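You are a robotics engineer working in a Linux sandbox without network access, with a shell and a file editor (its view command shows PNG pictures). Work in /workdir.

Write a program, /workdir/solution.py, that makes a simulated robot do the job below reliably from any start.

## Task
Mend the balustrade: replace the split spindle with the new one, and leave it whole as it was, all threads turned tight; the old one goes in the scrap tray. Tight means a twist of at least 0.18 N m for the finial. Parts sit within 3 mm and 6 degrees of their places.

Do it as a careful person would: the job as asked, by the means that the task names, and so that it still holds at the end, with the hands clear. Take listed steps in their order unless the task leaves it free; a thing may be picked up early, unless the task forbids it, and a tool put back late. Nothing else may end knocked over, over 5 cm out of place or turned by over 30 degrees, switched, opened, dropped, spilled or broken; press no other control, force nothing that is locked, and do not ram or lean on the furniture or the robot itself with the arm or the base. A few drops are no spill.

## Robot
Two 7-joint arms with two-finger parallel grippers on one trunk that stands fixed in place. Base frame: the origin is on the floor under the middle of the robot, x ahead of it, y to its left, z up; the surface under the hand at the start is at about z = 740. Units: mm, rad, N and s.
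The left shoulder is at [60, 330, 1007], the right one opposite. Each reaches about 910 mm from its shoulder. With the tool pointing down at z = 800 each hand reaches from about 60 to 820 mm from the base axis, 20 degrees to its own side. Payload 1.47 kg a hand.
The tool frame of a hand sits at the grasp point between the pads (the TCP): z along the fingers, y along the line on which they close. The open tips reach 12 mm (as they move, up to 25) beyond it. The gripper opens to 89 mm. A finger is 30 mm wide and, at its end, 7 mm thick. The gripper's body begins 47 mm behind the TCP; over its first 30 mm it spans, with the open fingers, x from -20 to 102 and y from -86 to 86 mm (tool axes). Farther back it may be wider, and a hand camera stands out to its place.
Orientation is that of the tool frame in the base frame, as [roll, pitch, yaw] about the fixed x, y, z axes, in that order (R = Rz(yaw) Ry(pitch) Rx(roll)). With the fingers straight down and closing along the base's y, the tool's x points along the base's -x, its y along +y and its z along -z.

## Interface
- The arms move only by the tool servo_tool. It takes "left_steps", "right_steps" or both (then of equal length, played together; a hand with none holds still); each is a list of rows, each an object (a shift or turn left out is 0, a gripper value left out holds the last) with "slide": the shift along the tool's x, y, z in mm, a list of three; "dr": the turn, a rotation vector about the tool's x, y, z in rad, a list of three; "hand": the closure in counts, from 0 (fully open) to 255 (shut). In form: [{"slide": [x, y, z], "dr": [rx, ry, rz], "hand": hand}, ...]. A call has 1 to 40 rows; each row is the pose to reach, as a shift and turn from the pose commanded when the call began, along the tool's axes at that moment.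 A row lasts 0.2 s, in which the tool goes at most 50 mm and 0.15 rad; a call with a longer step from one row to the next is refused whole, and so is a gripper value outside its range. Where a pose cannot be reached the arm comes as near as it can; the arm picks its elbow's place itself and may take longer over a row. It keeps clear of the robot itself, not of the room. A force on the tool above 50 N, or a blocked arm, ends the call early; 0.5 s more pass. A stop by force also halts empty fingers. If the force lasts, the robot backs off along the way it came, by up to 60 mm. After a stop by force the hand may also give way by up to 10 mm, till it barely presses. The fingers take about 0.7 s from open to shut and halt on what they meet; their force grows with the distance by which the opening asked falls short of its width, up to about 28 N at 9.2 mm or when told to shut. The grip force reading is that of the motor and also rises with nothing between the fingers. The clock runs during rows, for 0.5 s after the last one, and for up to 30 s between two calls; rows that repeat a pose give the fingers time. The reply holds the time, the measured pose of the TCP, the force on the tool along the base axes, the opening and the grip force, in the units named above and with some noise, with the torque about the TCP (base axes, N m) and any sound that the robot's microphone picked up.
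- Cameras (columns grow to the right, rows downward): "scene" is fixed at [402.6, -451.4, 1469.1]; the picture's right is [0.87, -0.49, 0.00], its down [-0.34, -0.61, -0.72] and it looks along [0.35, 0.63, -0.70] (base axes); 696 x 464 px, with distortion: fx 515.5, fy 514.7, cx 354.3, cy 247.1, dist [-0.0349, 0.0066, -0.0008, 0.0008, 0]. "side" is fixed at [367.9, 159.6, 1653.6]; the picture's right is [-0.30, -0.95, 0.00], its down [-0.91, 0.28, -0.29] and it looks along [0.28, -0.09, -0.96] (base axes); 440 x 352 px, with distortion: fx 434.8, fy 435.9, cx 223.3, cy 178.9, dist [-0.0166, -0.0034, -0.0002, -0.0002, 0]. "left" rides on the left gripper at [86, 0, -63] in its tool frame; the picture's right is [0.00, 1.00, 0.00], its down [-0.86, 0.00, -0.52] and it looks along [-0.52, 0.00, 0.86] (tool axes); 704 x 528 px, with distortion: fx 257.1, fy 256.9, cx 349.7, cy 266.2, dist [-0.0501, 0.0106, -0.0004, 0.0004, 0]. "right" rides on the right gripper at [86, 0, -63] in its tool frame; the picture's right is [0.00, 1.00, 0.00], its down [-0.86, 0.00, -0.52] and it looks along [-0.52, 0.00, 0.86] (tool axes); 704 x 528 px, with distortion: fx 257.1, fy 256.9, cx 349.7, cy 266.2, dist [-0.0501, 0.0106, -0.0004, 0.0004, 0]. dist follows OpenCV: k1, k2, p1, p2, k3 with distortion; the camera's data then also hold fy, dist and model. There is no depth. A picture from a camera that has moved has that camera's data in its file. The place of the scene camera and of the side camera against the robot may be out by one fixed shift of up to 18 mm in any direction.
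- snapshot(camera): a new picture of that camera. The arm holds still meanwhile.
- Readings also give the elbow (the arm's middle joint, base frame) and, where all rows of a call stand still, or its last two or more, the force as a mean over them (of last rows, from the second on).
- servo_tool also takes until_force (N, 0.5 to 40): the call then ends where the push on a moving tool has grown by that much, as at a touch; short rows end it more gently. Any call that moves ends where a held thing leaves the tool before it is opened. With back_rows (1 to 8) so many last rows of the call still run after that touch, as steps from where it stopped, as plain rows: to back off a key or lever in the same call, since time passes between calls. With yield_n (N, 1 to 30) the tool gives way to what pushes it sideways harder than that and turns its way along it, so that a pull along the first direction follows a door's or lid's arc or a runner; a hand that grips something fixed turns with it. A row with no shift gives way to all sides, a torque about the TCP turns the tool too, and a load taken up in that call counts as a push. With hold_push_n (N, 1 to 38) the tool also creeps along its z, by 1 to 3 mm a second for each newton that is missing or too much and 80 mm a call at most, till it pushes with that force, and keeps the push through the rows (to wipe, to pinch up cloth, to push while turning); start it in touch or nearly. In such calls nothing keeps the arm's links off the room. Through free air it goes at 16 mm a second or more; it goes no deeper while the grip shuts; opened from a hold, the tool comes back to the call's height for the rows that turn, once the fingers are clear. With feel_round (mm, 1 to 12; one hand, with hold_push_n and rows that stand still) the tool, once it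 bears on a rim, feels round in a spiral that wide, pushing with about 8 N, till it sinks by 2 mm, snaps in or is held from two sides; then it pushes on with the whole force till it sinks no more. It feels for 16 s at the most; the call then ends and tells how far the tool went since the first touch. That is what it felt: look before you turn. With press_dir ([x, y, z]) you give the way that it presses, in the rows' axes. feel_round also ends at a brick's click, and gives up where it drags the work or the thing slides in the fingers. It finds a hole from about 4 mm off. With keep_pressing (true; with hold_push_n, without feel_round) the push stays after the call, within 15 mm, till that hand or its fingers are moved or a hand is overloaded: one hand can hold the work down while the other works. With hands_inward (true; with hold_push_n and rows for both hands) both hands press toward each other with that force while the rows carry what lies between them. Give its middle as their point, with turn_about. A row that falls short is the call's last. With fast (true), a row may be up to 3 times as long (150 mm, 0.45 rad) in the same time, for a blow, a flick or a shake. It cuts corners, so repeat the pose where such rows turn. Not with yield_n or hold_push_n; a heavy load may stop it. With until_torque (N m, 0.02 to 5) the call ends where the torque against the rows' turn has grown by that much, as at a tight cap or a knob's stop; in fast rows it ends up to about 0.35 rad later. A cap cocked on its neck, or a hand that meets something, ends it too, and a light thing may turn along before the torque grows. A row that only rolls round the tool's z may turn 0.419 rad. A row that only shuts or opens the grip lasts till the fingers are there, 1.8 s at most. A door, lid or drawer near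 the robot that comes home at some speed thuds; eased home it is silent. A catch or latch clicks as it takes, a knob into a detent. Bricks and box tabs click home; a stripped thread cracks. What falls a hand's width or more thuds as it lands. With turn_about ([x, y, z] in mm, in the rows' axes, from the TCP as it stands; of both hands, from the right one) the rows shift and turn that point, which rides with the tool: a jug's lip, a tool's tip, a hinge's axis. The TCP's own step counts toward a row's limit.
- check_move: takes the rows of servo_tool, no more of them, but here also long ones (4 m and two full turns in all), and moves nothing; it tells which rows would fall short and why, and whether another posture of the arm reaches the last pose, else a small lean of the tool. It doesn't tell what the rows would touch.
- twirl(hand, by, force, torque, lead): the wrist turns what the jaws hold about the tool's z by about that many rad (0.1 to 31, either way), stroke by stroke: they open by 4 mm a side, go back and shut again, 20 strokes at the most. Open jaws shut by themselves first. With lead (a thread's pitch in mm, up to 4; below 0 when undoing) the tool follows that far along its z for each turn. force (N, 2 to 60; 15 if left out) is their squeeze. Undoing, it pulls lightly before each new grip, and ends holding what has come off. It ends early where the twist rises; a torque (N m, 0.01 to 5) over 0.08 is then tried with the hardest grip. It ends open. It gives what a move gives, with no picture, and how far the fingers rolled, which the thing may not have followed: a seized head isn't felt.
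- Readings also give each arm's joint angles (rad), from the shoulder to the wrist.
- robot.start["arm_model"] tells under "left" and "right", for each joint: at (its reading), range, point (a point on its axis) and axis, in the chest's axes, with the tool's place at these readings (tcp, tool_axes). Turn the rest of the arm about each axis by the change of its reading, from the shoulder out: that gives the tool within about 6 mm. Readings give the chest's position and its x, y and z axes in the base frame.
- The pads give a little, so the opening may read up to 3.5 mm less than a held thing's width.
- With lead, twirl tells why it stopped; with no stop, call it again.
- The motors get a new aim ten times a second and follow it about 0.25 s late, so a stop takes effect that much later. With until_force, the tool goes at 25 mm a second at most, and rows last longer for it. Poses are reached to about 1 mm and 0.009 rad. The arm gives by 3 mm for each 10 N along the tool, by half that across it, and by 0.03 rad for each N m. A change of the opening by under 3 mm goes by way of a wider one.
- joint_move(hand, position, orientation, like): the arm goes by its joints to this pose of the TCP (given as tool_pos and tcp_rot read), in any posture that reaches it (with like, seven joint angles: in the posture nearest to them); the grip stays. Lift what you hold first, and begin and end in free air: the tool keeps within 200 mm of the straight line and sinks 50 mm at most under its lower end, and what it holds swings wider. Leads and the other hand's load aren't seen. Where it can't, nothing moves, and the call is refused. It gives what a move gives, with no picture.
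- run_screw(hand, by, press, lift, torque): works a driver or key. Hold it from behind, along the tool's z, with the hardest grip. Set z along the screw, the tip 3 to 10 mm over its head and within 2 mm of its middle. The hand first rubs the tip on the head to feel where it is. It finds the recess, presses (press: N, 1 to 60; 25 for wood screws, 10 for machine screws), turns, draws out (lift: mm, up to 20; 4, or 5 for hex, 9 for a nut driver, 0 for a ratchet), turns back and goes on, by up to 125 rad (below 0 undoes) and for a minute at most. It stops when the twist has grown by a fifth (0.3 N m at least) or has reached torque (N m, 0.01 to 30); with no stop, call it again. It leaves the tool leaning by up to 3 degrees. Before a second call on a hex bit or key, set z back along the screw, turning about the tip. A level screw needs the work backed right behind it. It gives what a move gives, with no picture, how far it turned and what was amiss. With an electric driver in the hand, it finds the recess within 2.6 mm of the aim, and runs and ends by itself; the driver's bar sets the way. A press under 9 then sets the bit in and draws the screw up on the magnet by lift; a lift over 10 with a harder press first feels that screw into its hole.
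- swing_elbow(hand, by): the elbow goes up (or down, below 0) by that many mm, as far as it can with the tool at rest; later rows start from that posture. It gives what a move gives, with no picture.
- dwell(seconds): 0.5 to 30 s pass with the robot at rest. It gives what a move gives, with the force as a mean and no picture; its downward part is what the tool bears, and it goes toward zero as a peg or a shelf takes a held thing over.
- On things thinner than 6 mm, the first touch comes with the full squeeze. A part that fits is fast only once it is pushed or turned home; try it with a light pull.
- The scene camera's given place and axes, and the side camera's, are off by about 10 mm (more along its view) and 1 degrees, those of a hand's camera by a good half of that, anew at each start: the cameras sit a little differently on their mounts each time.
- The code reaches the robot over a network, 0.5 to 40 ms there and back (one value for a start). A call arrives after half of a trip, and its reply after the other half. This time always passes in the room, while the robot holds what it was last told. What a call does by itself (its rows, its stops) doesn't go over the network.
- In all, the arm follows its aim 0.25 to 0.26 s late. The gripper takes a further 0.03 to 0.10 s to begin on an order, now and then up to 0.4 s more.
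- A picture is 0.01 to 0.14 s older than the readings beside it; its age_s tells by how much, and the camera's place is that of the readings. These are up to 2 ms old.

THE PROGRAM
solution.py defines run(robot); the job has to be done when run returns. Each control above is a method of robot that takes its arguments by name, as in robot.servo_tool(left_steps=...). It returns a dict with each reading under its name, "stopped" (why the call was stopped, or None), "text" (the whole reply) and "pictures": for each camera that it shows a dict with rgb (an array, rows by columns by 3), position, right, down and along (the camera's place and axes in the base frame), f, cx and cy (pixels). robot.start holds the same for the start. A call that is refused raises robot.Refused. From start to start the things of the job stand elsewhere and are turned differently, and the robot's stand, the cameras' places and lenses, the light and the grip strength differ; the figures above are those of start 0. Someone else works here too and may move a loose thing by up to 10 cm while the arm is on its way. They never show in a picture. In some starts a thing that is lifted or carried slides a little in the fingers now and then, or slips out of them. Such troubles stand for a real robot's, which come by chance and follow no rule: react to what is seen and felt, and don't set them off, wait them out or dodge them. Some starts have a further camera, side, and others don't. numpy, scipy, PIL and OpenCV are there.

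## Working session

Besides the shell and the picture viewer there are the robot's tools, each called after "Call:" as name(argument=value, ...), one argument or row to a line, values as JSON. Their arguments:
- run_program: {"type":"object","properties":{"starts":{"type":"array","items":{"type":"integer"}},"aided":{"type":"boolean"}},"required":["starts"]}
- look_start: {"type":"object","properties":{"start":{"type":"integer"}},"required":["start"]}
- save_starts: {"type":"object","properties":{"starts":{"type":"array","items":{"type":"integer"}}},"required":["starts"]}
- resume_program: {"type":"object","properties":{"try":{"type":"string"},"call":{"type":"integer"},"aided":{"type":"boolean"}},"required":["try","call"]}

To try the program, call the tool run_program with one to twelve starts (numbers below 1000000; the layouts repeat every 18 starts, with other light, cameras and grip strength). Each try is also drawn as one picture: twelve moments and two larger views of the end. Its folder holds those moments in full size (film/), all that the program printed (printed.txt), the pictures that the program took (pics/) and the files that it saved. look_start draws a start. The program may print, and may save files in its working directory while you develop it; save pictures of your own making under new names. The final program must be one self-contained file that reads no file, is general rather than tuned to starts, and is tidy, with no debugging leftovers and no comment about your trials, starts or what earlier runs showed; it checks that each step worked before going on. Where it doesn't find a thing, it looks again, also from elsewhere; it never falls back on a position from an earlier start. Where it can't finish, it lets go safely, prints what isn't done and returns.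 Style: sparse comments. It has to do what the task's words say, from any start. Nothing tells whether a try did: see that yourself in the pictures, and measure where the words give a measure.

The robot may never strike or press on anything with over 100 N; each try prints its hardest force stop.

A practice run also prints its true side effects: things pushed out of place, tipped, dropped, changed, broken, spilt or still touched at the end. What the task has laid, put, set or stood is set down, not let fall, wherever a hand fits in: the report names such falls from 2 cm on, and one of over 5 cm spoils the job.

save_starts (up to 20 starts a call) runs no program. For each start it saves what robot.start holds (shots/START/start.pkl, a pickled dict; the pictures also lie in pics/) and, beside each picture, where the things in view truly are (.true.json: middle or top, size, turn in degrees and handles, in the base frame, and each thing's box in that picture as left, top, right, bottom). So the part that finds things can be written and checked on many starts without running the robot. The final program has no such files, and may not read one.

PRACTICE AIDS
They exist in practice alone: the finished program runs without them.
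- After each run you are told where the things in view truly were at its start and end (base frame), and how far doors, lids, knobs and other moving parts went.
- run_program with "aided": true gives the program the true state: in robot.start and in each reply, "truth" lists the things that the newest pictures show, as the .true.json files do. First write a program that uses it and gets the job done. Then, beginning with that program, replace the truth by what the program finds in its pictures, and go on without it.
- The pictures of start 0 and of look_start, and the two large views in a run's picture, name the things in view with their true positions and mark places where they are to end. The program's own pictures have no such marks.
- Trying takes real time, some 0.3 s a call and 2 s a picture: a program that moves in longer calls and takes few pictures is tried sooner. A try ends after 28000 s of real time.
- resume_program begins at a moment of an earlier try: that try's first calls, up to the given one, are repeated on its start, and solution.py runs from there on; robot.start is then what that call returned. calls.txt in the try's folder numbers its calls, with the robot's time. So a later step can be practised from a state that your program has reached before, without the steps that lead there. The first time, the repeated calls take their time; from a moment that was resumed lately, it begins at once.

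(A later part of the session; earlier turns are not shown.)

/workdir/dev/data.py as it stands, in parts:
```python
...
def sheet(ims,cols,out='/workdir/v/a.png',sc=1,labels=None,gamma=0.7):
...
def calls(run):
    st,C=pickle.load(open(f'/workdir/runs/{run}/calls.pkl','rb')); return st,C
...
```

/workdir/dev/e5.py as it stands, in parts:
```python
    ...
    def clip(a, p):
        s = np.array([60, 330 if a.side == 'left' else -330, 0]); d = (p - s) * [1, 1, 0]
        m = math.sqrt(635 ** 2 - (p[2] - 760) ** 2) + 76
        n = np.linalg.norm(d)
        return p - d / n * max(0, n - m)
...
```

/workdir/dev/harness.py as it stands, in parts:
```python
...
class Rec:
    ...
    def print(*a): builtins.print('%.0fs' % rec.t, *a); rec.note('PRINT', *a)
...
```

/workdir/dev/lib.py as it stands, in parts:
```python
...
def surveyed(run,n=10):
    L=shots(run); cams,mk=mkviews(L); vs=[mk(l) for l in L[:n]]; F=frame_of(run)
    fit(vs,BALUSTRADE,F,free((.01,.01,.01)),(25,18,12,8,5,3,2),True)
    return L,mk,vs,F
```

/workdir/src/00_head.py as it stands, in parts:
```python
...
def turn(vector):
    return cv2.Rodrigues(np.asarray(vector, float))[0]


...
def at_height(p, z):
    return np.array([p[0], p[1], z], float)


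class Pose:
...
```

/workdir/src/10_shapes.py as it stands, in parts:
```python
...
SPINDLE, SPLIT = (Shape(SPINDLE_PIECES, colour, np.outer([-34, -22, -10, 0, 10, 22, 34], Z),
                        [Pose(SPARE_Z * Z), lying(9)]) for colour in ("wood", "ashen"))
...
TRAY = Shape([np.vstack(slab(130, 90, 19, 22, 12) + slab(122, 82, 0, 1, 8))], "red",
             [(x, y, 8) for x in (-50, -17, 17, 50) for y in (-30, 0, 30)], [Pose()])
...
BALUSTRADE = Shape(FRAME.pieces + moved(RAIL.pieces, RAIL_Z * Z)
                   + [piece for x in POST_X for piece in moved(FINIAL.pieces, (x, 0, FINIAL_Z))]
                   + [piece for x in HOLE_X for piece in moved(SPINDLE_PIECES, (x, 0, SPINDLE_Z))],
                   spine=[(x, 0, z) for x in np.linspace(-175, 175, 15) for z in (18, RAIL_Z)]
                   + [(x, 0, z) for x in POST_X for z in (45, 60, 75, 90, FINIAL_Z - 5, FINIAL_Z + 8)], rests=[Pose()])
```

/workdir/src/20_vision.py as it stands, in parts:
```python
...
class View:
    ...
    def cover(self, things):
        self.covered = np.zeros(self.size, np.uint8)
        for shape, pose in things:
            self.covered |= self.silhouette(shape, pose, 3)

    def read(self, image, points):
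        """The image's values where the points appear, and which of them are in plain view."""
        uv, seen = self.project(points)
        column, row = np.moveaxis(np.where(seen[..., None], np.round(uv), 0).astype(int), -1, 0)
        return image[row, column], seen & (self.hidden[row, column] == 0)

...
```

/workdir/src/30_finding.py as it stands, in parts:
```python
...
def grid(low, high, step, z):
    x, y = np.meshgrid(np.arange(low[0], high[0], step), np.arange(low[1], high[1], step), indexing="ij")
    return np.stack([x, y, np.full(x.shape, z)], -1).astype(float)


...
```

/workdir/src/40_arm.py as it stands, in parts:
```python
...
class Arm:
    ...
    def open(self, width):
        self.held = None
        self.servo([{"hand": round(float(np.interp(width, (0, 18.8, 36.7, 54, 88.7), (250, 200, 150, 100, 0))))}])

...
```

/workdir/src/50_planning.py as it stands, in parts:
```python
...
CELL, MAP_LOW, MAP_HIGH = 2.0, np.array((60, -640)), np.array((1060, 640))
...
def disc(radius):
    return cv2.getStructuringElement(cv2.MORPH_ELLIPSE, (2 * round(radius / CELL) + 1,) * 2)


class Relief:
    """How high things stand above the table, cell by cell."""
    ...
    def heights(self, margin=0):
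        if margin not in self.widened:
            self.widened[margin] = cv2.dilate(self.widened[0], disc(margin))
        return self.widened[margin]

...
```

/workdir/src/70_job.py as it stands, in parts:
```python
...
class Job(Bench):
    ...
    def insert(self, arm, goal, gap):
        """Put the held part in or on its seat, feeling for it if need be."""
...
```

```bash
cd /workdir && grep -v '^#' runs/014_start2/log.txt | cut -c1-200
```

```text
FRAME True [609.9  90.2 740.3] ax[  0   0 100] yaw 90 [26, 36, 89, 92, 89, 84, 86, 86, 85, 84, 86, 87] [array([ 93.1,   0.5, -74.3]), array([ 94. ,  -1.7, -57.5])] (3.9s)
LOC new spindle True [ 570.2 -171.7  793.3] ax[  0   0 100] yaw 0 [94, 24, 26, 26, 26, 18, 26, 10, 17, 20] ERR [0.2 0.3 0.3] true yaw -90.0 tilt 0 (1.9s)
LOC scrap tray True [ 733.5 -168.6  740.3] ax[  0   0 100] yaw 176 [88, 89, 89, 88, 87, 87, 73, 17, 88, 12] ERR [-0.5  1.4 -3.7] true yaw 86.0 tilt None (0.9s)
STEP unscrew finial
HOLD finial [0.4 0.1 7.3] ax[   0    0 -100] yaw -180 [61] ERR [ 1.2 -0.2  0.9] true yaw -78.0 tilt 0 (0.1s)
SHORT 0.9 (0.0s)
STEP find finial
LOC finial True [469.9 229.6 760.3] ax[  0   0 100] yaw 166 [87] ERR [-0.1 -0.4  0.3] true yaw -78.0 tilt 0 (0.0s)
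STEP unscrew finial
HOLD finial [0.2 0.1 8. ] ax[   0    0 -100] yaw -180 [74] ERR [ 0.1 -0.   0.7] true yaw -63.0 tilt 0 (0.1s)
SHORT 0.1 (0.0s)
STEP find finial
LOC finial True [468.9 -50.  760.3] ax[  0   0 100] yaw -146 [91] ERR [-0.1  0.   0.3] true yaw -63.0 tilt 0 (0.0s)
STEP park rail
GRASP left hold [ 0.   0.  20.8] pick [609.9  90.2 869.5] ax[   0    0 -100] yaw -90 tw 2.0 place [370.   90.  768.5] ax[   0    0 -100] yaw -90 tw 2.2 open 49 (0.0s)
HOLD rail [-0.3  0.1 20. ] ax[   0    0 -100] yaw -180 [79] ERR [-0.2  0.5  0.5] true yaw -90.0 tilt 1 (0.1s)
SHORT 0.2 (0.0s)
STEP find rail
LOC rail True [370.1  90.  746.8] ax[  0   0 100] yaw 90 [85] ERR [0.1 0.  0.8] true yaw -90.0 tilt 0 (0.0s)
STEP scrap split spindle
GRASP right hold [ 0.  0. 14.] pick [601.4  35.2 816.4] ax[ 61   0 -80] yaw -180 tw 0.7 place [ 724.6 -172.7  774.3] ax[ 63  29 -72] yaw 25 tw 2.9 open 32 (0.6s)
HOLD split spindle [ 0.7  0.1 14.4] ax[-60   0 -80] yaw 180 [46] ERR [-0.6 -0.8 -0.2] true yaw 115.0 tilt 81 (0.1s)
LOC scrap tray True [ 733.2 -170.3  740.3] ax[  0   0 100] yaw 176 [100] ERR [-0.8 -0.3 -3.7] true yaw 86.0 tilt None (0.0s)
SHORT 6.4 (0.0s)
STEP find split spindle
LOC split spindle False [ 733.2 -170.3  753.3] ax[-91 -42   0] yaw -155 [38, 0, 35, 22, 40, 20, 29, 21, 32, 7, 27, 29] ERR [-1.8  4.7  0.3] true yaw 115.0 tilt 90 (0.3s)
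LOC split spindle True [ 735.  -175.1  753.3] ax[-91 -42   0] yaw -155 [76] ERR [ 0.  -0.1  0.3] true yaw 115.0 tilt 90 (0.0s)
STEP find scrap tray
LOC scrap tray True [ 733.7 -169.7  740.3] ax[  0   0 100] yaw 176 [100] ERR [-0.3  0.3 -3.7] true yaw 86.0 tilt None (0.0s)
STEP replace new spindle
GRASP right hold [ 0.  0. 22.] pick [ 570.2 -171.7  815.3] ax[   0    0 -100] yaw 15 tw 3.2 place [609.9  35.2 827.3] ax[   0    0 -100] yaw 45 tw 2.9 open 59 (0.2s)
LOC new spindle True [ 570.2 -171.8  793.3] ax[  0   0 100] yaw 0 [98] ERR [0.2 0.2 0.3] true yaw -90.0 tilt 0 (0.0s)
HOLD new spindle [-0.5  0.  22.5] ax[   0    0 -100] yaw -180 [60] ERR [ 0.5 -0.4  0.2] true yaw -60.0 tilt 0 (0.1s)
SHORT 0.2 (0.0s)
STEP find new spindle
LOC new spindle True [610.1  35.  805.4] ax[  1  -1 100] yaw 90 [100] ERR [-0.9 -0.   0.4] true yaw -60.0 tilt 0 (0.0s)
STEP replace rail
GRASP right hold [ 0.   0.  20.8] pick [370.1  90.  767.5] ax[   0    0 -100] yaw 90 tw 2.5 place [609.9  90.2 869.5] ax[   0    0 -100] yaw 90 tw 2.2 open 69 (0.1s)
LOC rail True [370.3  89.5 746.8] ax[  0   0 100] yaw 90 [98] ERR [ 0.3 -0.5  0.8] true yaw -90.0 tilt 0 (0.0s)
HOLD rail [-0.4  0.1 20.9] ax[   0    0 -100] yaw -0 [89] ERR [ 0.5 -1.6 -0.4] true yaw -90.0 tilt 1 (0.1s)
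SHORT -0.2 (0.0s)
STEP find rail
LOC rail False [609.9  90.2 848.8] ax[  0   0 100] yaw 90 [77, 77, 19, 42, 58, 21, 23, 23, 19, 63, 73, 62] ERR [ 0.9 -0.8 -0.2] true yaw -90.0 tilt 0 (0.3s)
LOC rail True [609.5  90.3 848.9] ax[  0   0 100] yaw 90 [96] ERR [ 0.5 -0.7 -0.1] true yaw -90.0 tilt 0 (0.0s)
STEP replace finial
GRASP left hold [ 0.   0.  10.8] pick [469.9 229.6 771.1] ax[   0    0 -100] yaw -14 tw 3.1 place [609.7 255.2 892.1] ax[   0    0 -100] yaw -15 tw 3.0 open 48 (0.2s)
LOC finial True [470.5 229.5 760.3] ax[  0   0 100] yaw 166 [92] ERR [ 0.5 -0.5  0.3] true yaw -78.0 tilt 0 (0.0s)
HOLD finial [ 0.2  0.1 10.9] ax[   1    0 -100] yaw -180 [68] ERR [ 0.4 -0.8  0.2] true yaw -79.0 tilt 1 (0.1s)
SHORT 1.0 (0.0s)
STEP tighten finial
STEP find finial
LOC finial False [609.7 255.2 875.3] ax[  0   0 100] yaw 90 [0, 0, 53, 34, 30, 44, 31, 37, 53, 30, 25, 22] ERR [-0.3  0.2  0.3] true yaw -100.0 tilt 0 (0.2s)
LOC finial True [609.7 255.1 875.9] ax[  0   0 100] yaw 90 [93] ERR [-0.3  0.1  0.9] true yaw -100.0 tilt 0 (0.0s)
STEP replace finial
GRASP right hold [ 0.   0.  10.8] pick [468.9 -50.  771.1] ax[   0    0 -100] yaw 34 tw 3.1 place [610.  -74.8 892.1] ax[   0    0 -100] yaw 30 tw 3.1 open 68 (0.2s)
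LOC finial True [469.2 -49.9 760.3] ax[  0   0 100] yaw -146 [87] ERR [0.2 0.1 0.3] true yaw -63.0 tilt 0 (0.0s)
HOLD finial [ 0.2  0.1 10.2] ax[   1    0 -100] yaw -180 [88] ERR [0.5 0.6 0.2] true yaw -67.0 tilt 0 (0.1s)
SHORT 1.0 (0.0s)
STEP tighten finial
STEP find finial
LOC finial True [610.2 -74.6 875.3] ax[  0   0 100] yaw 90 [79] ERR [0.2 0.4 0.3] true yaw -89.0 tilt 0 (0.0s)
PRINT Done.
```

View /workdir/runs/014_start2/film.png

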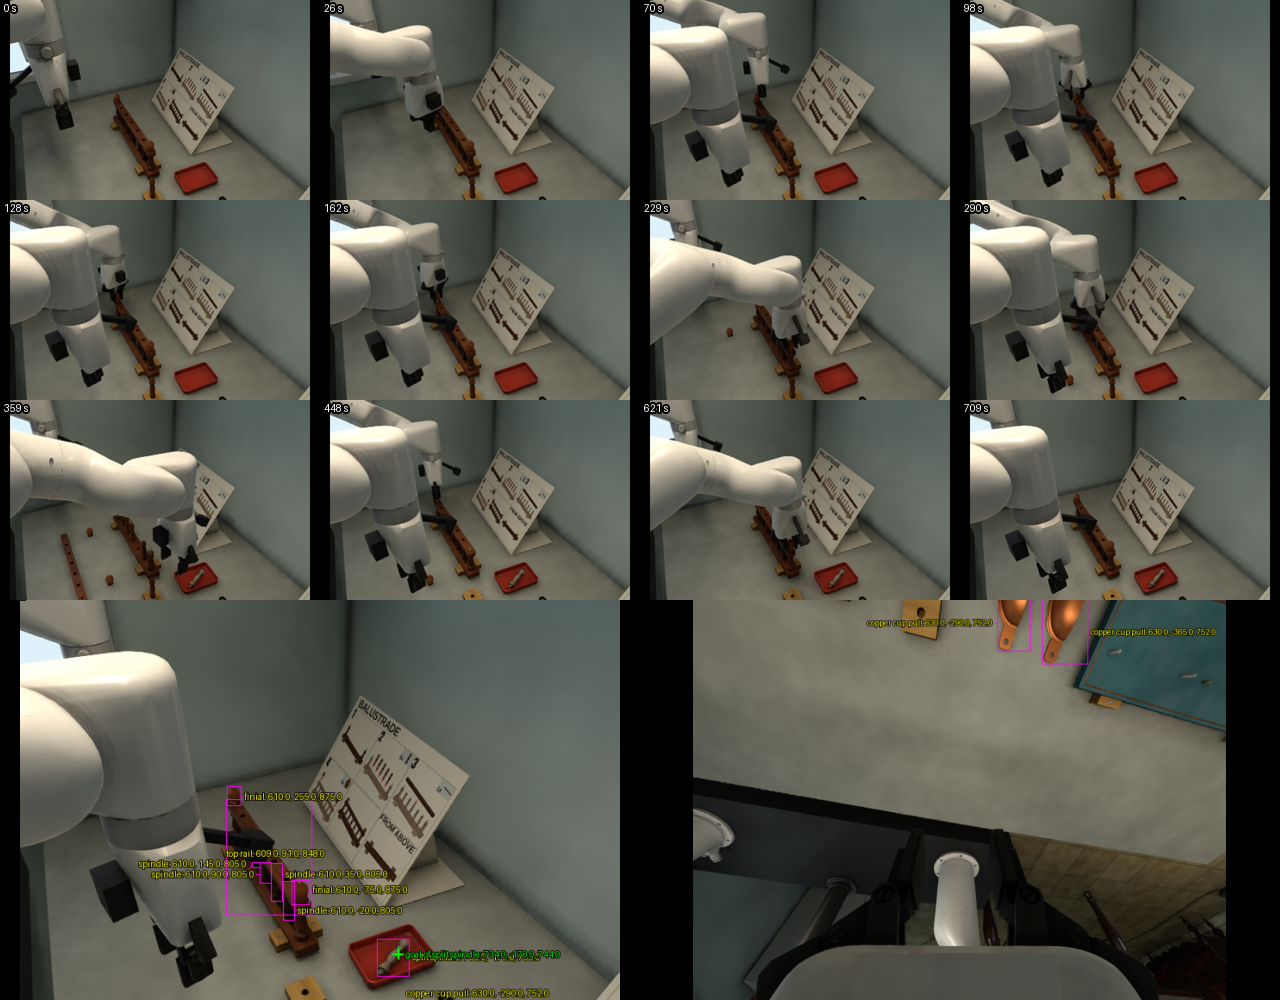

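```bash
cd /workdir && cat > dev/lg.sh <<'E'
#!/bin/sh
# lg.sh run pattern before after [nth]
f=/workdir/runs/$1/log.txt
n=$(grep -n -- "$2" $f | sed -n "${5:-1}p" | cut -d: -f1)
sed -n "$((n-$3>1?n-$3:1)),$((n+$4))p" $f | sed -E "s/ q \[[^]]*\]//; s/ ey -?[0-9]+//; s/\{'until_force': ([0-9.]+)\}/uf\1/; s/ +/ /g; s/\[ /[/g; s/ \([0-9.]+s\)$//" | cut -c1-${W:-190}
E
chmod +x dev/lg.sh
dev/lg.sh 014_start0 "STEP scrap" 0 26; echo; dev/lg.sh 014_start3 "HOLD new" 0 24; echo; dev/lg.sh 014_start9 "tight but" 22 14
```

```text
STEP scrap split spindle
#201 check_move r reaches<choose_grasp<fetch<scrap right hand would fall short: row 19, 20, 21, 22 (row 19: the arm would meet the other arm; short by 38.0 mm and 0.175 rad; another posture 
#202 check_move r reaches<choose_grasp<fetch<scrap right hand would fall short: row 12, 13, 14, 15, 16, 17, 18 (row 12: the arm would meet the other arm; short by 19.0 mm and 0.175 rad; anot
#203 check_move r reaches<choose_grasp<fetch<scrap right hand would fall short: row 12, 13, 14, 15, 16, 17, 18 (row 12: the arm would meet the other arm; short by 19.0 mm and 0.175 rad; anot
#204 check_move r reaches<choose_grasp<fetch<scrap right hand would fall short: row 12, 13, 14, 15, 16, 17, 18 (row 12: the arm would meet the other arm; short by 19.0 mm and 0.175 rad; anot
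#205 check_move r reaches<choose_grasp<fetch<scrap right hand would fall short: row 14, 15, 16, 17 (row 14: the arm would meet the other arm; short by 60.0 mm and 0.244 rad; another posture 
#206 check_move r reaches<choose_grasp<fetch<scrap right hand would fall short: row 19, 20, 21, 22 (row 19: the arm would meet the other arm; short by 38.0 mm and 0.175 rad; another posture 
#207 check_move r reaches<choose_grasp<fetch<scrap right hand would fall short: row 19, 20, 21, 22 (row 19: the arm would meet the other arm; short by 38.0 mm and 0.175 rad; another posture 
#208 check_move r reaches<choose_grasp<fetch<scrap right hand would fall short: row 17, 18, 19, 20, 21, 22, 23, 24, 25 (row 17: the arm would meet the other arm; short by 39.0 mm and 0.314 r
#209 check_move r reaches<choose_grasp<fetch<scrap every row is in reach
GRASP right hold [0. 0. 14.] pick [601.4 35.2 816.4] ax[61 0 -80] yaw -180 tw 0.7 place [695.1 70.5 774.3] ax[13 68 -72] yaw 79 tw 2.2 open 32
#210 323s r open<fetch<scrap [400.4 -259.8 1040. ] f [0. 0.1 -0.3] tz 0.01 w 32.0 
#211 328s l follow<travel<withdraw<travel [401. 259.2 1040.9] f [0.6 0.1 -0.7] tz -0.01 w 38.1 
#212 328s l unwind<withdraw<travel<fetch [400.4 260.2 1039.8] f [0. 0.3 0.2] tz -0.03 w 38.1 
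#213 336s r follow<travel<fetch<scrap [563.5 34.9 880.2] f [-0.3 -0.1 0.2] tz -0.02 w 32.0 
#214 337s r follow<travel<fetch<scrap [599.2 35.3 901.8] f [-0.6 -0.3 -0.1] tz -0.01 w 32.0 
#215 338s r follow<settle<fetch<scrap [600.9 34.9 901.6] f [0.7 0.4 1.1] tz -0.02 w 32.0 
#216 342s r follow<fetch<scrap uf5 [603.2 36. 821.2] f [0.6 -0.2 -0.7] tz 0.02 w 32.0 
#217 342s r follow<settle<fetch<scrap [600.9 35.1 815.2] f [-0.1 -0.1 -0.4] tz 0.0 w 32.0 
#218 343s r shut<grip<fetch<scrap [600.8 35.1 815.1] f [-0.4 -0.2 0.2] tz -0.01 w 17.4 
#219 345s r follow<rise<fetch<scrap uf12 [600.1 35.6 830.4] f [0.2 0.5 -0.3] tz 0.0 w 17.4 
#220 352s r follow<travel<scrap [695.4 70.8 836.9] f [0.7 -0.2 0.4] tz -0.02 w 16.9 
#221 snapshot r look<check_hold<scrap 
HOLD split spindle [0. 0. 14.] ax[-61 0 -80] yaw 180 [37] ERR [0.1 3.3 -1.2] true yaw 168.0 tilt 81
LOC scrap tray False [696.9 80. 740.3] ax[0 0 100] yaw 94 [87, 39, 29, 10, 15, 20, 14, 13, 76, 5, 38] ERR [-1.1 0. -3.7] true yaw 4.0 tilt None
STEP find scrap tray
#222 snapshot r look<look<sees<find 

HOLD new spindle [0.2 -0.2 13.7] ax[61 -1 -79] yaw 180 [100] ERR [1.1 0.6 0.2] true yaw -122.0 tilt 0
#252 372s r follow<lower<insert<replace uf5 [651.9 134.3 829.3] f [0.5 -1.2 -0.1] tz -0.01 w 17.2 
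#253 373s r follow<settle<lower<insert [652.4 135.5 830.6] f [-0.2 -0.5 0.6] tz 0.01 w 17.2 
#254 374s r follow<settle<lower<insert [651.5 135.7 830. ] f [-0.4 0.4 0.5] tz 0.03 w 17.2 
#255 374s r follow<settle<lower<insert [650.9 134.8 830.1] f [0. 0.1 0.4] tz 0.02 w 17.2 
#256 375s r follow<settle<lower<insert [651.6 134.8 830.9] f [0.4 0.2 -0.5] tz 0.0 w 17.2 
#257 376s r follow<settle<lower<insert [651.9 134.8 830. ] f [0.4 -0.7 -0.6] tz -0.02 w 17.2 
#258 376s r follow<settle<lower<insert [651.2 135.9 829.3] f [0. -0.1 -0.3] tz -0.04 w 17.2 
#259 377s r follow<settle<lower<insert [652.2 134.2 830.7] f [-0.1 1.1 -0.8] tz -0.02 w 17.2 
#260 378s r follow<settle<lower<insert [651.2 134.9 829.8] f [-0.4 0.3 0.8] tz 0.01 w 17.2 
#261 381s r follow<rise<lower<insert uf5 [652. 134.9 816.7] f [0.2 0. 1.4] tz 0.01 w 17.2 stopped in row 13 (right hand): the force on the tool changed by as much as was asked; the commanded
SHORT 0.7
#262 382s r open<let_go<replace [651.3 135.3 816.4] f [0.5 -0.2 -0.3] tz 0.01 w 28.0 
#263 384s r follow<rise<let_go<replace [652.3 135.1 905. ] f [-0.5 0.3 0.2] tz -0.02 w 28.0 
STEP find new spindle
#264 snapshot r look<look<sees<find 
LOC new spindle True [859.5 189.3 749.2] ax[19 98 0] yaw 79 [0, 0, 55, 47, 25, 27, 21, 17, 52, 51, 22, 49] ERR [199.5 -0.7 -55.8] true yaw -90.0 tilt 0
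STEP replace new spindle
GRASP None
STEP park new spindle
GRASP None
PRINT Stopped: there is no way to take hold of the new spindle.

#391 666s r roll<roll_to<fresh_grip<tighten [610.8 -74.3 886.3] f [0.2 -0.5 0.3] tz -0.02 w 37.8 
#392 667s r follow<settle<fresh_grip<tighten [609.6 -75.3 887.6] f [-1.3 1. -0.1] tz 0.03 w 37.8 
#393 668s r shut<fresh_grip<tighten<replace [610. -74.8 887.8] f [2.4 2.6 -0.2] tz 0.02 w 27.0 
#394 672s r roll<tighten<replace {'until_torque': 0.15} [610. -75. 887.1] f [4. -0.1 -0.3] tz 0.06 w 27.0 
#395 673s r open<fresh_grip<tighten<replace [608.8 -74.6 887.3] f [0.5 0.3 -1. ] tz -0.02 w 38.1 
#396 676s r roll<roll_to<fresh_grip<tighten [609.1 -75.2 887.1] f [0.4 -0.7 -0.4] tz -0.01 w 38.6 
#397 677s r follow<settle<fresh_grip<tighten [609.3 -75. 888. ] f [0.6 0.1 -0.8] tz 0.02 w 38.1 
#398 678s r shut<fresh_grip<tighten<replace [609.6 -74.6 887.8] f [0.4 0.7 -0.4] tz -0.03 w 26.5 
#399 682s r roll<tighten<replace {'until_torque': 0.15} [610.2 -75.5 887.3] f [1.1 0.2 0.5] tz -0.15 w 26.5 stopped in row 20 (right hand): the torque grew by the amount asked; the commanded
#400 683s r roll<tighten<replace [610.2 -75.5 887.3] f [-0.6 0.2 0.3] tz 0.13 w 26.5 
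#401 684s r roll<tighten<replace [610.1 -75.5 887.3] f [1.8 -0.7 0.6] tz 0.23 w 26.5 
#402 685s r open<fresh_grip<tighten<replace [610.1 -75.5 887.2] f [-0.4 1.2 -0.5] tz -0.03 w 38.5 
#403 687s r roll<roll_to<fresh_grip<tighten [609.7 -74.5 887.2] f [-0.3 -0.3 -0.3] tz 0.01 w 38.5 
#404 688s r shut<fresh_grip<tighten<replace [609.9 -74.9 887.1] f [1.3 2.2 0.2] tz 0.02 w 27.1 
#405 689s r roll<tighten<replace [610. -75. 887.1] f [0.7 2.3 -0.5] tz 0.17 w 26.3 
#406 690s r roll<tighten<replace [610.7 -75.4 886.8] f [0.9 0.8 -0.2] tz 0.27 w 26.3 
#407 690s r roll<tighten<replace [610.6 -75.3 886.8] f [-0.3 0.9 0.1] tz 0.27 w 26.3 
#408 691s r open<tighten<replace [610.6 -75.3 886.9] f [0.3 -0.4 0. ] tz -0.02 w 43.1 
#409 693s r follow<rise<tighten<replace [610.7 -74.3 946.8] f [-0.2 -0.1 0. ] tz 0.02 w 43.1 
STEP find finial
#410 snapshot r look<look<sees<find 
LOC finial True [667. -155.6 754. ] ax[-91 -39 15] yaw -157 [86, 86, 69, 31, 58, 24, 32, 43, 36, 27, 30, 35] ERR [57. -80.6 -121. ] true yaw -84.0 tilt 0
PRINT Trying again: the finial is tight but not down on the rail.
#411 694s r open<recover [610.8 -74.3 946.7] f [0.3 0.4 -0.7] tz -0.01 w 55.1 
#412 695s r follow<travel<recover [610.8 -74.3 946.7] f [0.1 -0.2 0.2] tz -0.01 w 55.1 
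#413 697s r wait<recover [610.8 -74.3 946.7] f [0. 0.5 -0.8] tz 0.01 w 55.1 
#414 snapshot r look<look<recover 
STEP replace finial
GRASP None
STEP park finial
#415 check_move r reaches<choose_grasp<fetch<park every row is in reach
GRASP right hold [-7. 0. 16.8] pick [659.3 -158.9 770.1] ax[70 30 -64] yaw 23 tw 3.0 place [372.8 122.6 771.9] ax[-45 26 -85] yaw -30 tw 4.5 open 48
#416 698s r open<fetch<park<replace [610.8 -74.3 946.7] f [-0.1 0.4 -0.4] tz -0.02 w 48.0 
#417 704s r follow<travel<fetch<park [657.4 -160.5 857.9] f [-0.7 -0.4 0.3] tz 0.02 w 48.0 
#418 snapshot r look<look<sees<fetch 
LOC finial True [609.8 -74.7 874.6] ax[0 0 100] yaw 90 [0, 73, 26, 23, 42, 34, 9, 18, 30, 17, 19, 37] ERR [-0.2 0.3 -0.4] true yaw -84.0 tilt 0
#419 check_move r reaches<choose_grasp<fetch<park every row is in reach
```

```bash
cd /workdir && cat > dev/pic.py <<'E'
# pic.py cols scale run:n[:x0,y0,x1,y1] ...
import sys; sys.path.insert(0,'/workdir/dev')
from data import *
ims=[];lab=[];cache={}
for a in sys.argv[3:]:
    run,n,*c=a.split(':')
    if run not in cache: cache[run]=calls(run)[1]
    r=cache[run][int(n)-1][2]; im=cv2.imdecode(list(r['pictures'].values())[0]['rgb'],1)
    if c: c=list(map(int,c[0].split(','))); im=im[c[1]:c[3],c[0]:c[2]]
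    ims.append(im); lab.append(run+':'+n)
sheet(ims,int(sys.argv[1]),sc=float(sys.argv[2]),labels=lab)
E
python3 dev/pic.py 2 0.8 014_start9:410 014_start3:264 014_start0:221 014_start0:222; dev/lg.sh 014_start0 "STEP find scrap" 0 42
```

```text
STEP find scrap tray
#222 snapshot r look<look<sees<find 
LOC scrap tray False [696.9 80. 740.3] ax[0 0 100] yaw 94 [87, 26, 27, 6, 19, 13, 15, 11, 9, 10, 6] ERR [-1.1 0. -3.7] true yaw 4.0 tilt None
#223 357s r follow<travel<find<scrap [660.8 -57.3 949.1] f [0.5 0.9 -0.7] tz -0.02 w 16.9 
#224 snapshot r look<look<sees<find 
LOC scrap tray True [697.2 78.6 740.3] ax[0 0 100] yaw 94 [100] ERR [-0.8 -1.4 -3.7] true yaw 4.0 tilt None
#225 362s r follow<travel<scrap [696.3 69.6 835.1] f [0.5 0. 0.1] tz 0.0 w 16.9 
#226 snapshot r look<check_hold<scrap 
HOLD split spindle [0. 0. 14.] ax[-61 0 -80] yaw 180 [34] ERR [0.1 3.2 -1.9] true yaw 168.0 tilt 82
LOC scrap tray False [697.2 78.6 740.3] ax[0 0 100] yaw 94 [88, 76, 25, 14, 8, 16, 20, 13, 22, 7, 13] ERR [-0.8 -1.4 -3.7] true yaw 4.0 tilt None
STEP find scrap tray
#227 snapshot r look<look<sees<find 
LOC scrap tray False [697.2 78.6 740.3] ax[0 0 100] yaw 94 [89, 76, 25, 14, 7, 14, 14, 20, 25, 6, 14] ERR [-0.8 -1.4 -3.7] true yaw 4.0 tilt None
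#228 366s r follow<travel<find<scrap [661.6 -60.1 952.2] f [-0.1 0.8 -0.3] tz 0.03 w 16.9 
#229 snapshot r look<look<sees<find 
LOC scrap tray True [697.6 79.7 740.3] ax[0 0 100] yaw 94 [100] ERR [-0.4 -0.3 -3.7] true yaw 4.0 tilt None
#230 371s r follow<travel<scrap [693.6 69.5 838.8] f [-0.6 0.4 -0.3] tz -0.01 w 16.9 
#231 snapshot r look<check_hold<scrap 
HOLD split spindle [0. 0. 14.] ax[-61 0 -80] yaw 180 [34] ERR [0.3 3.1 -1.3] true yaw 168.0 tilt 82
LOC scrap tray False [697.6 79.7 740.3] ax[0 0 100] yaw 94 [89, 24, 75, 12, 89, 19, 12, 14, 14, 39, 6] ERR [-0.4 -0.3 -3.7] true yaw 4.0 tilt None
STEP find scrap tray
#232 snapshot r look<look<sees<find 
LOC scrap tray False [697.6 79.7 740.3] ax[0 0 100] yaw 94 [89, 25, 74, 8, 89, 12, 15, 20, 5, 40, 14] ERR [-0.4 -0.3 -3.7] true yaw 4.0 tilt None
#233 376s r follow<travel<find<scrap [658.7 -59.9 947.7] f [0.1 0.1 0.6] tz -0.01 w 16.9 
#234 snapshot r look<look<sees<find 
LOC scrap tray True [697.2 79.1 740.3] ax[0 0 100] yaw 94 [100] ERR [-0.8 -0.9 -3.7] true yaw 4.0 tilt None
#235 380s r follow<travel<scrap [698.1 70.5 837.3] f [0.9 -0.6 0.1] tz 0.02 w 16.9 
#236 snapshot r look<check_hold<scrap 
HOLD split spindle [0. 0. 14.] ax[-61 0 -80] yaw 180 [36] ERR [0.9 3.1 -1.8] true yaw 168.0 tilt 82
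LOC scrap tray False [697.2 79.1 740.3] ax[0 0 100] yaw 94 [87, 77, 31, 15, 13, 6, 19, 0, 9, 8, 11] ERR [-0.8 -0.9 -3.7] true yaw 4.0 tilt None
STEP find scrap tray
#237 snapshot r look<look<sees<find 
LOC scrap tray False [697.2 79.1 740.3] ax[0 0 100] yaw 94 [87, 77, 42, 13, 12, 19, 15, 8, 7, 11, 11] ERR [-0.8 -0.9 -3.7] true yaw 4.0 tilt None
#238 384s r follow<travel<find<scrap [660.9 -59.1 952.1] f [0.5 0. -0.2] tz 0.0 w 16.9 
#239 snapshot r look<look<sees<find 
LOC scrap tray True [696.9 78.6 740.3] ax[0 0 100] yaw 94 [100] ERR [-1.1 -1.4 -3.7] true yaw 4.0 tilt None
PRINT Trying again: the split spindle could not be laid in the tray.
#240 389s r follow<travel<insert<put_back [491.5 34.8 815.4] f [0.1 -0.5 0.4] tz -0.01 w 0.0 stopped in row 21 (right hand): the held thing left the tool; the commanded pose is now the measu
PRINT Trying again: the split spindle left the fingers.
#241 390s r open<recover [491.4 35. 815.5] f [-0.1 -1. -0.1] tz -0.03 w 12.9 
#242 390s r follow<travel<recover [491.4 35. 815.5] f [-0.5 0.8 0.4] tz 0.0 w 12.9 
#243 393s r wait<recover [491.4 35. 815.5] f [-0.9 0.2 -0.1] tz -0.01 w 12.9 
#244 snapshot r look<look<recover 
```

View /workdir/v/a.png

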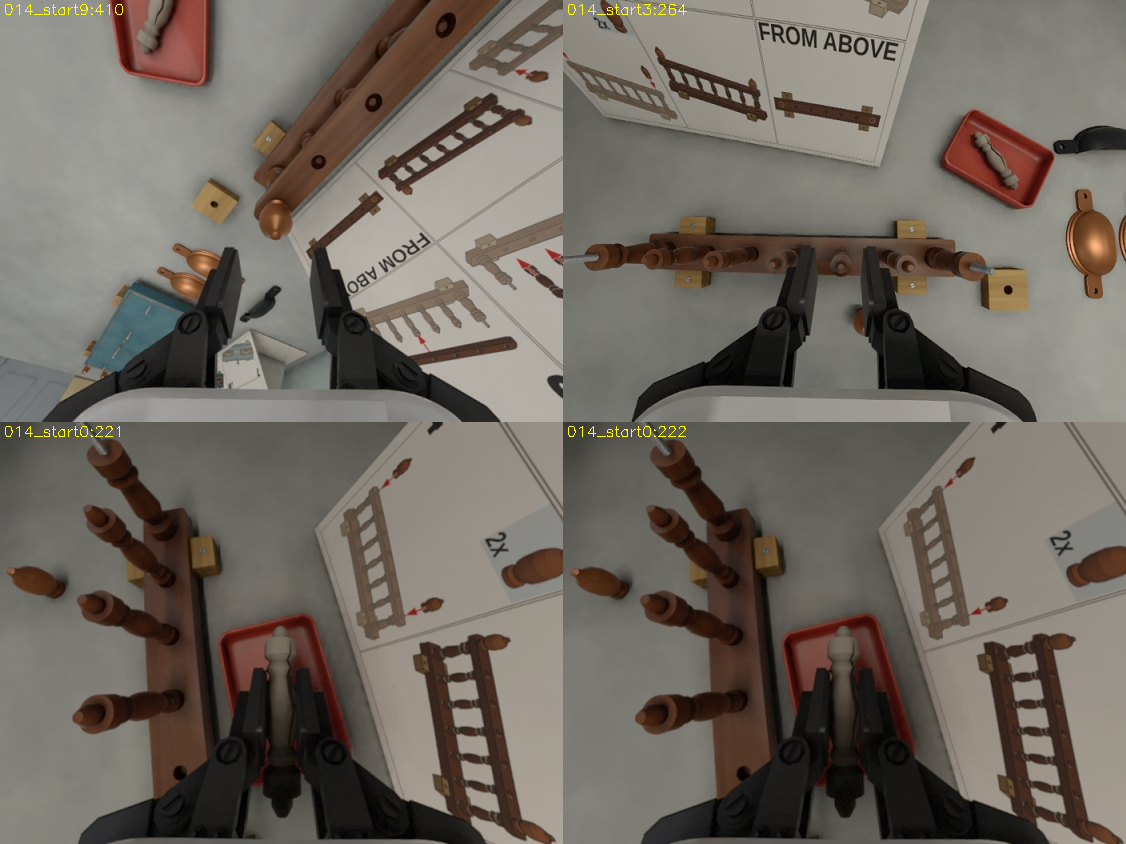

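```bash
cd /workdir && cat > dev/tq.py <<'E'
import sys; sys.path.insert(0,'/workdir/dev')
from data import *
import re
from scipy.spatial.transform import Rotation
for run in sys.argv[1:]:
    st,C=calls(run); lines=[l for l in open(f'/workdir/runs/{run}/log.txt')]
    idx=[int(l.split()[0][1:]) for l in lines if l.startswith('#') and 'open<tighten' in l]
    for n in idx:
        side='left' if 'left_steps' in C[n-1][1] else 'right'
        def yaw(r): R=Rotation.from_euler('xyz',r[side+'_tcp_rot']).as_matrix(); return np.degrees(np.arctan2(R[1,0],R[0,0]))
        out=[]
        for k in range(n-9,n-1):
            r=C[k][2]; row=C[k][1][side+'_steps'][-1]
            d=(yaw(r)-yaw(C[k-1][2])+180)%360-180
            out.append('|' if 'hand' in row else '%.0f:%.2f'%(d,r[side+'_ft_torque'][2]))
        p=C[n-1][2][side+'_tool_pos']
        t=[t for c in C[n:n+8] if c[0]=='snapshot' for t in c[2].get('truth') or [] if t['name']=='finial' and abs(t['centre'][1]-p[1])<5]
        print(run,side,' '.join(out),'grip',C[n-2][2][side+'_grasp_force'],'yaw',t[0]['yaw'] if t else None)
E
python3 dev/tq.py 014_start0 014_start2 014_start9; cat dev/e7.py; tail -45 runs/010_start2/log.txt | cut -c1-170 | head -60; ls runs/014_start2
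```

```text
014_start0 left -132:0.03 0:0.02 | -3:0.24 -3:0.22 -4:0.17 -3:0.32 -3:0.34 grip 27.7 yaw -98.0
014_start0 right | -140:-0.01 -0:0.01 | -3:0.21 -3:0.26 -3:0.28 -3:0.36 grip 28.1 yaw -85.0
014_start2 left -0:0.01 | -4:0.21 -3:0.19 -4:0.27 -3:0.26 -4:0.34 -3:0.37 grip 27.6 yaw -100.0
014_start2 right | -140:0.04 | -3:0.17 -3:0.23 -3:0.21 -3:0.30 -3:0.32 grip 28.1 yaw -89.0
014_start9 left 132:-0.13 | -133:0.01 | -4:0.14 -3:0.24 -3:0.30 -3:0.30 grip 27.6 yaw -96.0
014_start9 right -3:0.13 -3:0.23 | -138:0.01 | -3:0.17 -3:0.27 -3:0.27 grip 27.9 yaw -84.0
014_start9 right 110:-0.03 -0:-0.01 | -3:-0.15 -3:0.10 -3:0.24 -3:0.28 -3:0.34 grip 27.9 yaw -87.0

def run(robot):
    R = Arm(robot, 'right')
    def fin():
        t=[t for t in robot.snapshot(camera='right')['truth'] if t['name']=='finial' and t['centre'][1]<0 and t['centre'][0]>500][0]
        return t['yaw']
    def ex(): return [l[:150] for l in R.extra() if not l.startswith('truth')]
    R.grip(150); R.sync(); R.go([610,-75,884], rz(math.atan2(-R.R[1,0],-R.R[0,0]))@DOWN); R.grip(255)
    R.take(robot.servo_tool(right_steps=[dict(dr=[0,0,-0.1*i]) for i in range(1,7)])); print('undone', R.q[6], R.t, R.f, fin())
    for k in range(16):
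        r=R.take(robot.servo_tool(right_steps=[dict(dr=[0,0,0.06])])); a=R.t.copy()
        print(k, round(R.q[6],3), a, ex(), fin())
    for tq in (0.2,0.25,0.3,0.4,0.5):
        R.grip(150); R.take(robot.servo_tool(right_steps=[dict(dr=[0,0,-0.3])])); R.grip(255); q=R.q[6]
        R.take(robot.servo_tool(right_steps=[dict(dr=[0,0,0.03*i]) for i in range(1,21)], until_torque=tq)); print(tq, round(R.q[6]-q,3), R.t, ex(), fin())
    R.take(robot.twirl(hand='right',by=1,force=60,torque=0.3,lead=1)); print(R.t, ex(), fin())
calls.pkl
calls.txt
film
film.png
log.txt
pics
printed.txt
solution.pytail: cannot open 'runs/010_start2/log.txt' for reading: No such file or directory
```

```bash
cd /workdir && cut -c1-150 runs/010_start2/printed.txt | tail -24; dev/lg.sh 014_start2 "STEP tighten" 3 14; echo ...;  dev/lg.sh 014_start2 "open<tighten" 13 0
```

```text
undone -2.255 [ 0.01 -0.02  0.01] [ 0.4 -0.7  0.5] 89.0
0 -2.203 [0.   0.04 0.04] [] 86.0
1 -2.149 [ 0.   -0.01  0.  ] [] 82.0
2 -2.089 [-0.03  0.02 -0.01] [] 79.0
3 -2.04 [0.01 0.01 0.03] [] 76.0
4 -1.979 [0.01 0.01 0.08] [] 72.0
5 -1.927 [-0.01 -0.02  0.05] [] 69.0
6 -1.868 [ 0.02 -0.01  0.1 ] [] 65.0
7 -1.813 [-0.03  0.    0.07] [] 62.0
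8 -1.761 [ 0.03 -0.01  0.12] [] 59.0
9 -1.702 [0.03 0.02 0.15] [] 55.0
10 -1.649 [0.04 0.07 0.17] [] 52.0
11 -1.593 [ 0.18 -0.06  0.24] [] 48.0
12 -1.541 [ 0.04 -0.02  0.3 ] [] 46.0
13 -1.485 [0.03 0.02 0.33] [] 44.0
14 -1.433 [-0.07  0.11  0.36] [] 43.0
15 -1.372 [ 0.02 -0.05  0.36] [] 42.0
0.2 0.014 [-0.01 -0.03 -0.22] ['stopped in row 2 (right hand): the torque grew by the amount asked; the commanded pose is now the measured one'] 42.0
0.25 0.044 [-0.24  0.19 -0.13] ['stopped in row 3 (right hand): the torque grew by the amount asked; the commanded pose is now the measured one'] 42.0
0.3 0.014 [-0.06  0.05 -0.16] ['stopped in row 2 (right hand): the torque grew by the amount asked; the commanded pose is now the measured one'] 42.0
0.4 0.553 [ 0.06 -0.02  0.19] [] 41.0
0.5 0.545 [-0.05  0.05  0.3 ] [] 39.0
[-0.01 -0.05  0.01] ['fingers rolled: 0.995', 'strokes: 1'] 38.0
#286 452s l follow<rise<lower<insert uf5 [610. 255.1 893.2] f [2.9 -1.2 -0.1] tz 0.02 w 26.8 stopped in row 8 (left hand): the force on the tool changed by as much as was asked; the commande
SHORT 1.0
#287 454s l roll<replace {'hold_push_n': 4, 'until_torque': 0.26} [609.5 254.9 892.8] f [3.2 -1.5 3.1] tz 0.06 w 26.8 
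STEP tighten finial
#288 454s l open<fresh_grip<tighten<replace [608.8 255.6 889.7] f [-1.2 0.1 0. ] tz 0.02 w 38.3 
#289 457s l roll<roll_to<fresh_grip<tighten [609.1 255.9 889.8] f [-0.6 -0.3 -0.7] tz 0.01 w 38.3 
#290 458s l follow<settle<fresh_grip<tighten [609.4 254.7 889.1] f [-0.2 0.1 0.9] tz 0.02 w 38.3 
#291 459s l shut<fresh_grip<tighten<replace [609.8 255.3 889.9] f [0.6 0.9 -0.7] tz -0.02 w 26.7 
#292 463s l roll<tighten<replace {'hold_push_n': 4, 'until_torque': 0.15} [609.9 255. 889.1] f [-1.6 1.1 3.6] tz -0.01 w 26.7 
#293 464s l open<fresh_grip<tighten<replace [609.8 255.1 886.6] f [-0.2 -0.3 0.5] tz -0.04 w 38.0 
#294 467s l roll<roll_to<fresh_grip<tighten [609. 255.1 887.4] f [-1.1 0. 0.5] tz 0.0 w 38.0 
#295 468s l shut<fresh_grip<tighten<replace [609.9 255.4 886.7] f [3.2 0.3 0. ] tz 0.03 w 26.4 
#296 472s l roll<tighten<replace {'hold_push_n': 4, 'until_torque': 0.15} [609.8 255.2 885.9] f [2.5 1.4 4.4] tz 0.01 w 26.4 
#297 474s l open<fresh_grip<tighten<replace [609.7 255.1 885.8] f [-0.4 -0.5 0.3] tz 0.0 w 38.0 
#298 476s l roll<roll_to<fresh_grip<tighten [609.4 255. 882.5] f [-0.7 0.2 -0.1] tz 0.03 w 38.0 
#299 477s l follow<settle<fresh_grip<tighten [609.3 254.5 888.4] f [-0.2 0.1 -1.3] tz -0.04 w 38.0 
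#300 478s l shut<fresh_grip<tighten<replace [610.1 254.7 889.1] f [2.1 -0.3 0.9] tz -0.04 w 26.4 
#301 483s l roll<tighten<replace {'until_torque': 0.15} [610.2 255.7 888.5] f [1.6 2.4 0.8] tz 0.0 w 26.4 
...
#330 538s l roll<roll_to<fresh_grip<tighten [609.6 255.4 887.1] f [-0.4 0.7 -0.9] tz -0.01 w 37.9 
#331 540s l shut<fresh_grip<tighten<replace [609.8 255.3 887.3] f [0.7 1.2 -0.5] tz 0.03 w 26.6 
#332 545s l roll<tighten<replace {'until_torque': 0.15} [610. 255. 887.] f [0.7 -0.8 -0.4] tz -0.14 w 26.6 stopped in row 21 (left hand): the torque grew by the amount asked; the commanded p
#333 546s l open<fresh_grip<tighten<replace [610. 255.1 887. ] f [-0.3 -0.6 -0.2] tz 0.0 w 38.0 
#334 548s l roll<roll_to<fresh_grip<tighten [609.4 256. 887.2] f [-0.2 0.1 0.4] tz 0.02 w 38.0 
#335 549s l follow<settle<fresh_grip<tighten [610.3 255.5 887.3] f [-0.2 0.1 1.1] tz 0.01 w 38.0 
#336 550s l shut<fresh_grip<tighten<replace [610.1 255. 887.1] f [0.7 0.3 0.6] tz 0.07 w 26.6 
#337 551s l roll<tighten<replace [610.1 254.9 887.1] f [0.7 0.2 0.9] tz 0.21 w 26.6 
#338 551s l roll<tighten<replace [610.1 254.9 887.1] f [-0.4 -0.6 -0.6] tz 0.19 w 26.6 
#339 552s l roll<tighten<replace [610.1 255. 887.1] f [-2.8 0.3 1.3] tz 0.27 w 26.6 
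#340 553s l roll<tighten<replace [610.1 254.7 887.1] f [-3.4 0.7 0.8] tz 0.26 w 26.6 
#341 554s l roll<tighten<replace [610. 254.5 887.1] f [-1.9 0.1 0.2] tz 0.34 w 26.6 
#342 554s l roll<tighten<replace [610. 254.5 887.1] f [-1.4 -0.6 0.2] tz 0.37 w 26.6 
#343 555s l open<tighten<replace [610. 254.5 887.2] f [-0.1 -0.3 -0.2] tz 0.03 w 43.2 
```

```bash
cd /workdir && cat > dev/t4.py <<'E'
import sys; sys.path.insert(0,'/workdir/dev')
from lib import *
ims=[];lab=[]
def cl(views,table,known):
    cells = grid(MAP_LOW, MAP_HIGH, CELL, table)
    bare = shown = 0.0
    for view in views:
        view.cover(known)
        value, seen = view.read(view.maps["table"], cells)
        bare, shown = bare + value * seen, shown + seen
    def tidy(mask, fill, least):
        return cv2.morphologyEx(cv2.morphologyEx(mask.astype(np.uint8), cv2.MORPH_CLOSE, disc(fill)), cv2.MORPH_OPEN, disc(least))
    unseen=((shown == 0) & (Relief(table, known).heights(30) == 0))
    taken = tidy((bare < 0.35 * shown) | unseen, 6, 4)
    mott = (bare<0.93*shown)&(cv2.dilate(tidy(bare < 0.15 * shown,2,6),disc(12))==0)
    large = tidy(taken,2,60)|tidy(mott,14,44)
    return bare/np.maximum(shown,1), 30 * taken + 2 * CELL * np.minimum(cv2.distanceTransform(large, cv2.DIST_L2, 5), 60)
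for run in sys.argv[1:]:
    L,mk,vs,F=surveyed(run)
    T={}
    for l in L[:10]:
        for t in l['truth'] or []: T.setdefault(t['name'],t)
    known=[(BALUSTRADE,F),(SPINDLE,Pose(F.p+(-40,-262,53)))]
    if 'scrap tray' in T:
        t=T['scrap tray']; known.append((TRAY,Pose(at_height(t.get('top',t.get('centre')),740),turn(Z*math.radians(t['yaw']+90)))))
    b,h=cl(vs,740,known)
    im=np.dstack([np.clip(b*120+h*2,0,255),b*200,b*200]).astype(np.uint8)
    if 'leaflet' in T:
        t=T['leaflet']; P=Pose(t['centre'],turn(Z*math.radians(t['yaw'])))([(210,-62,0),(210,62,0),(-210,62,0),(-210,-62,0)])
        cv2.polylines(im,[np.round((P[:,1::-1]-MAP_LOW[::-1])/CELL).astype(np.int32)],True,(255,255,0),2)
    ims.append(np.ascontiguousarray(im[::-1,::-1])); lab.append(run)
sheet(ims,3,sc=0.6,labels=lab,gamma=1)
E
python3 dev/t4.py 014_start0 014_start2 014_start3 014_start9 013_start11 013_start6
```

```text
(no output)
```

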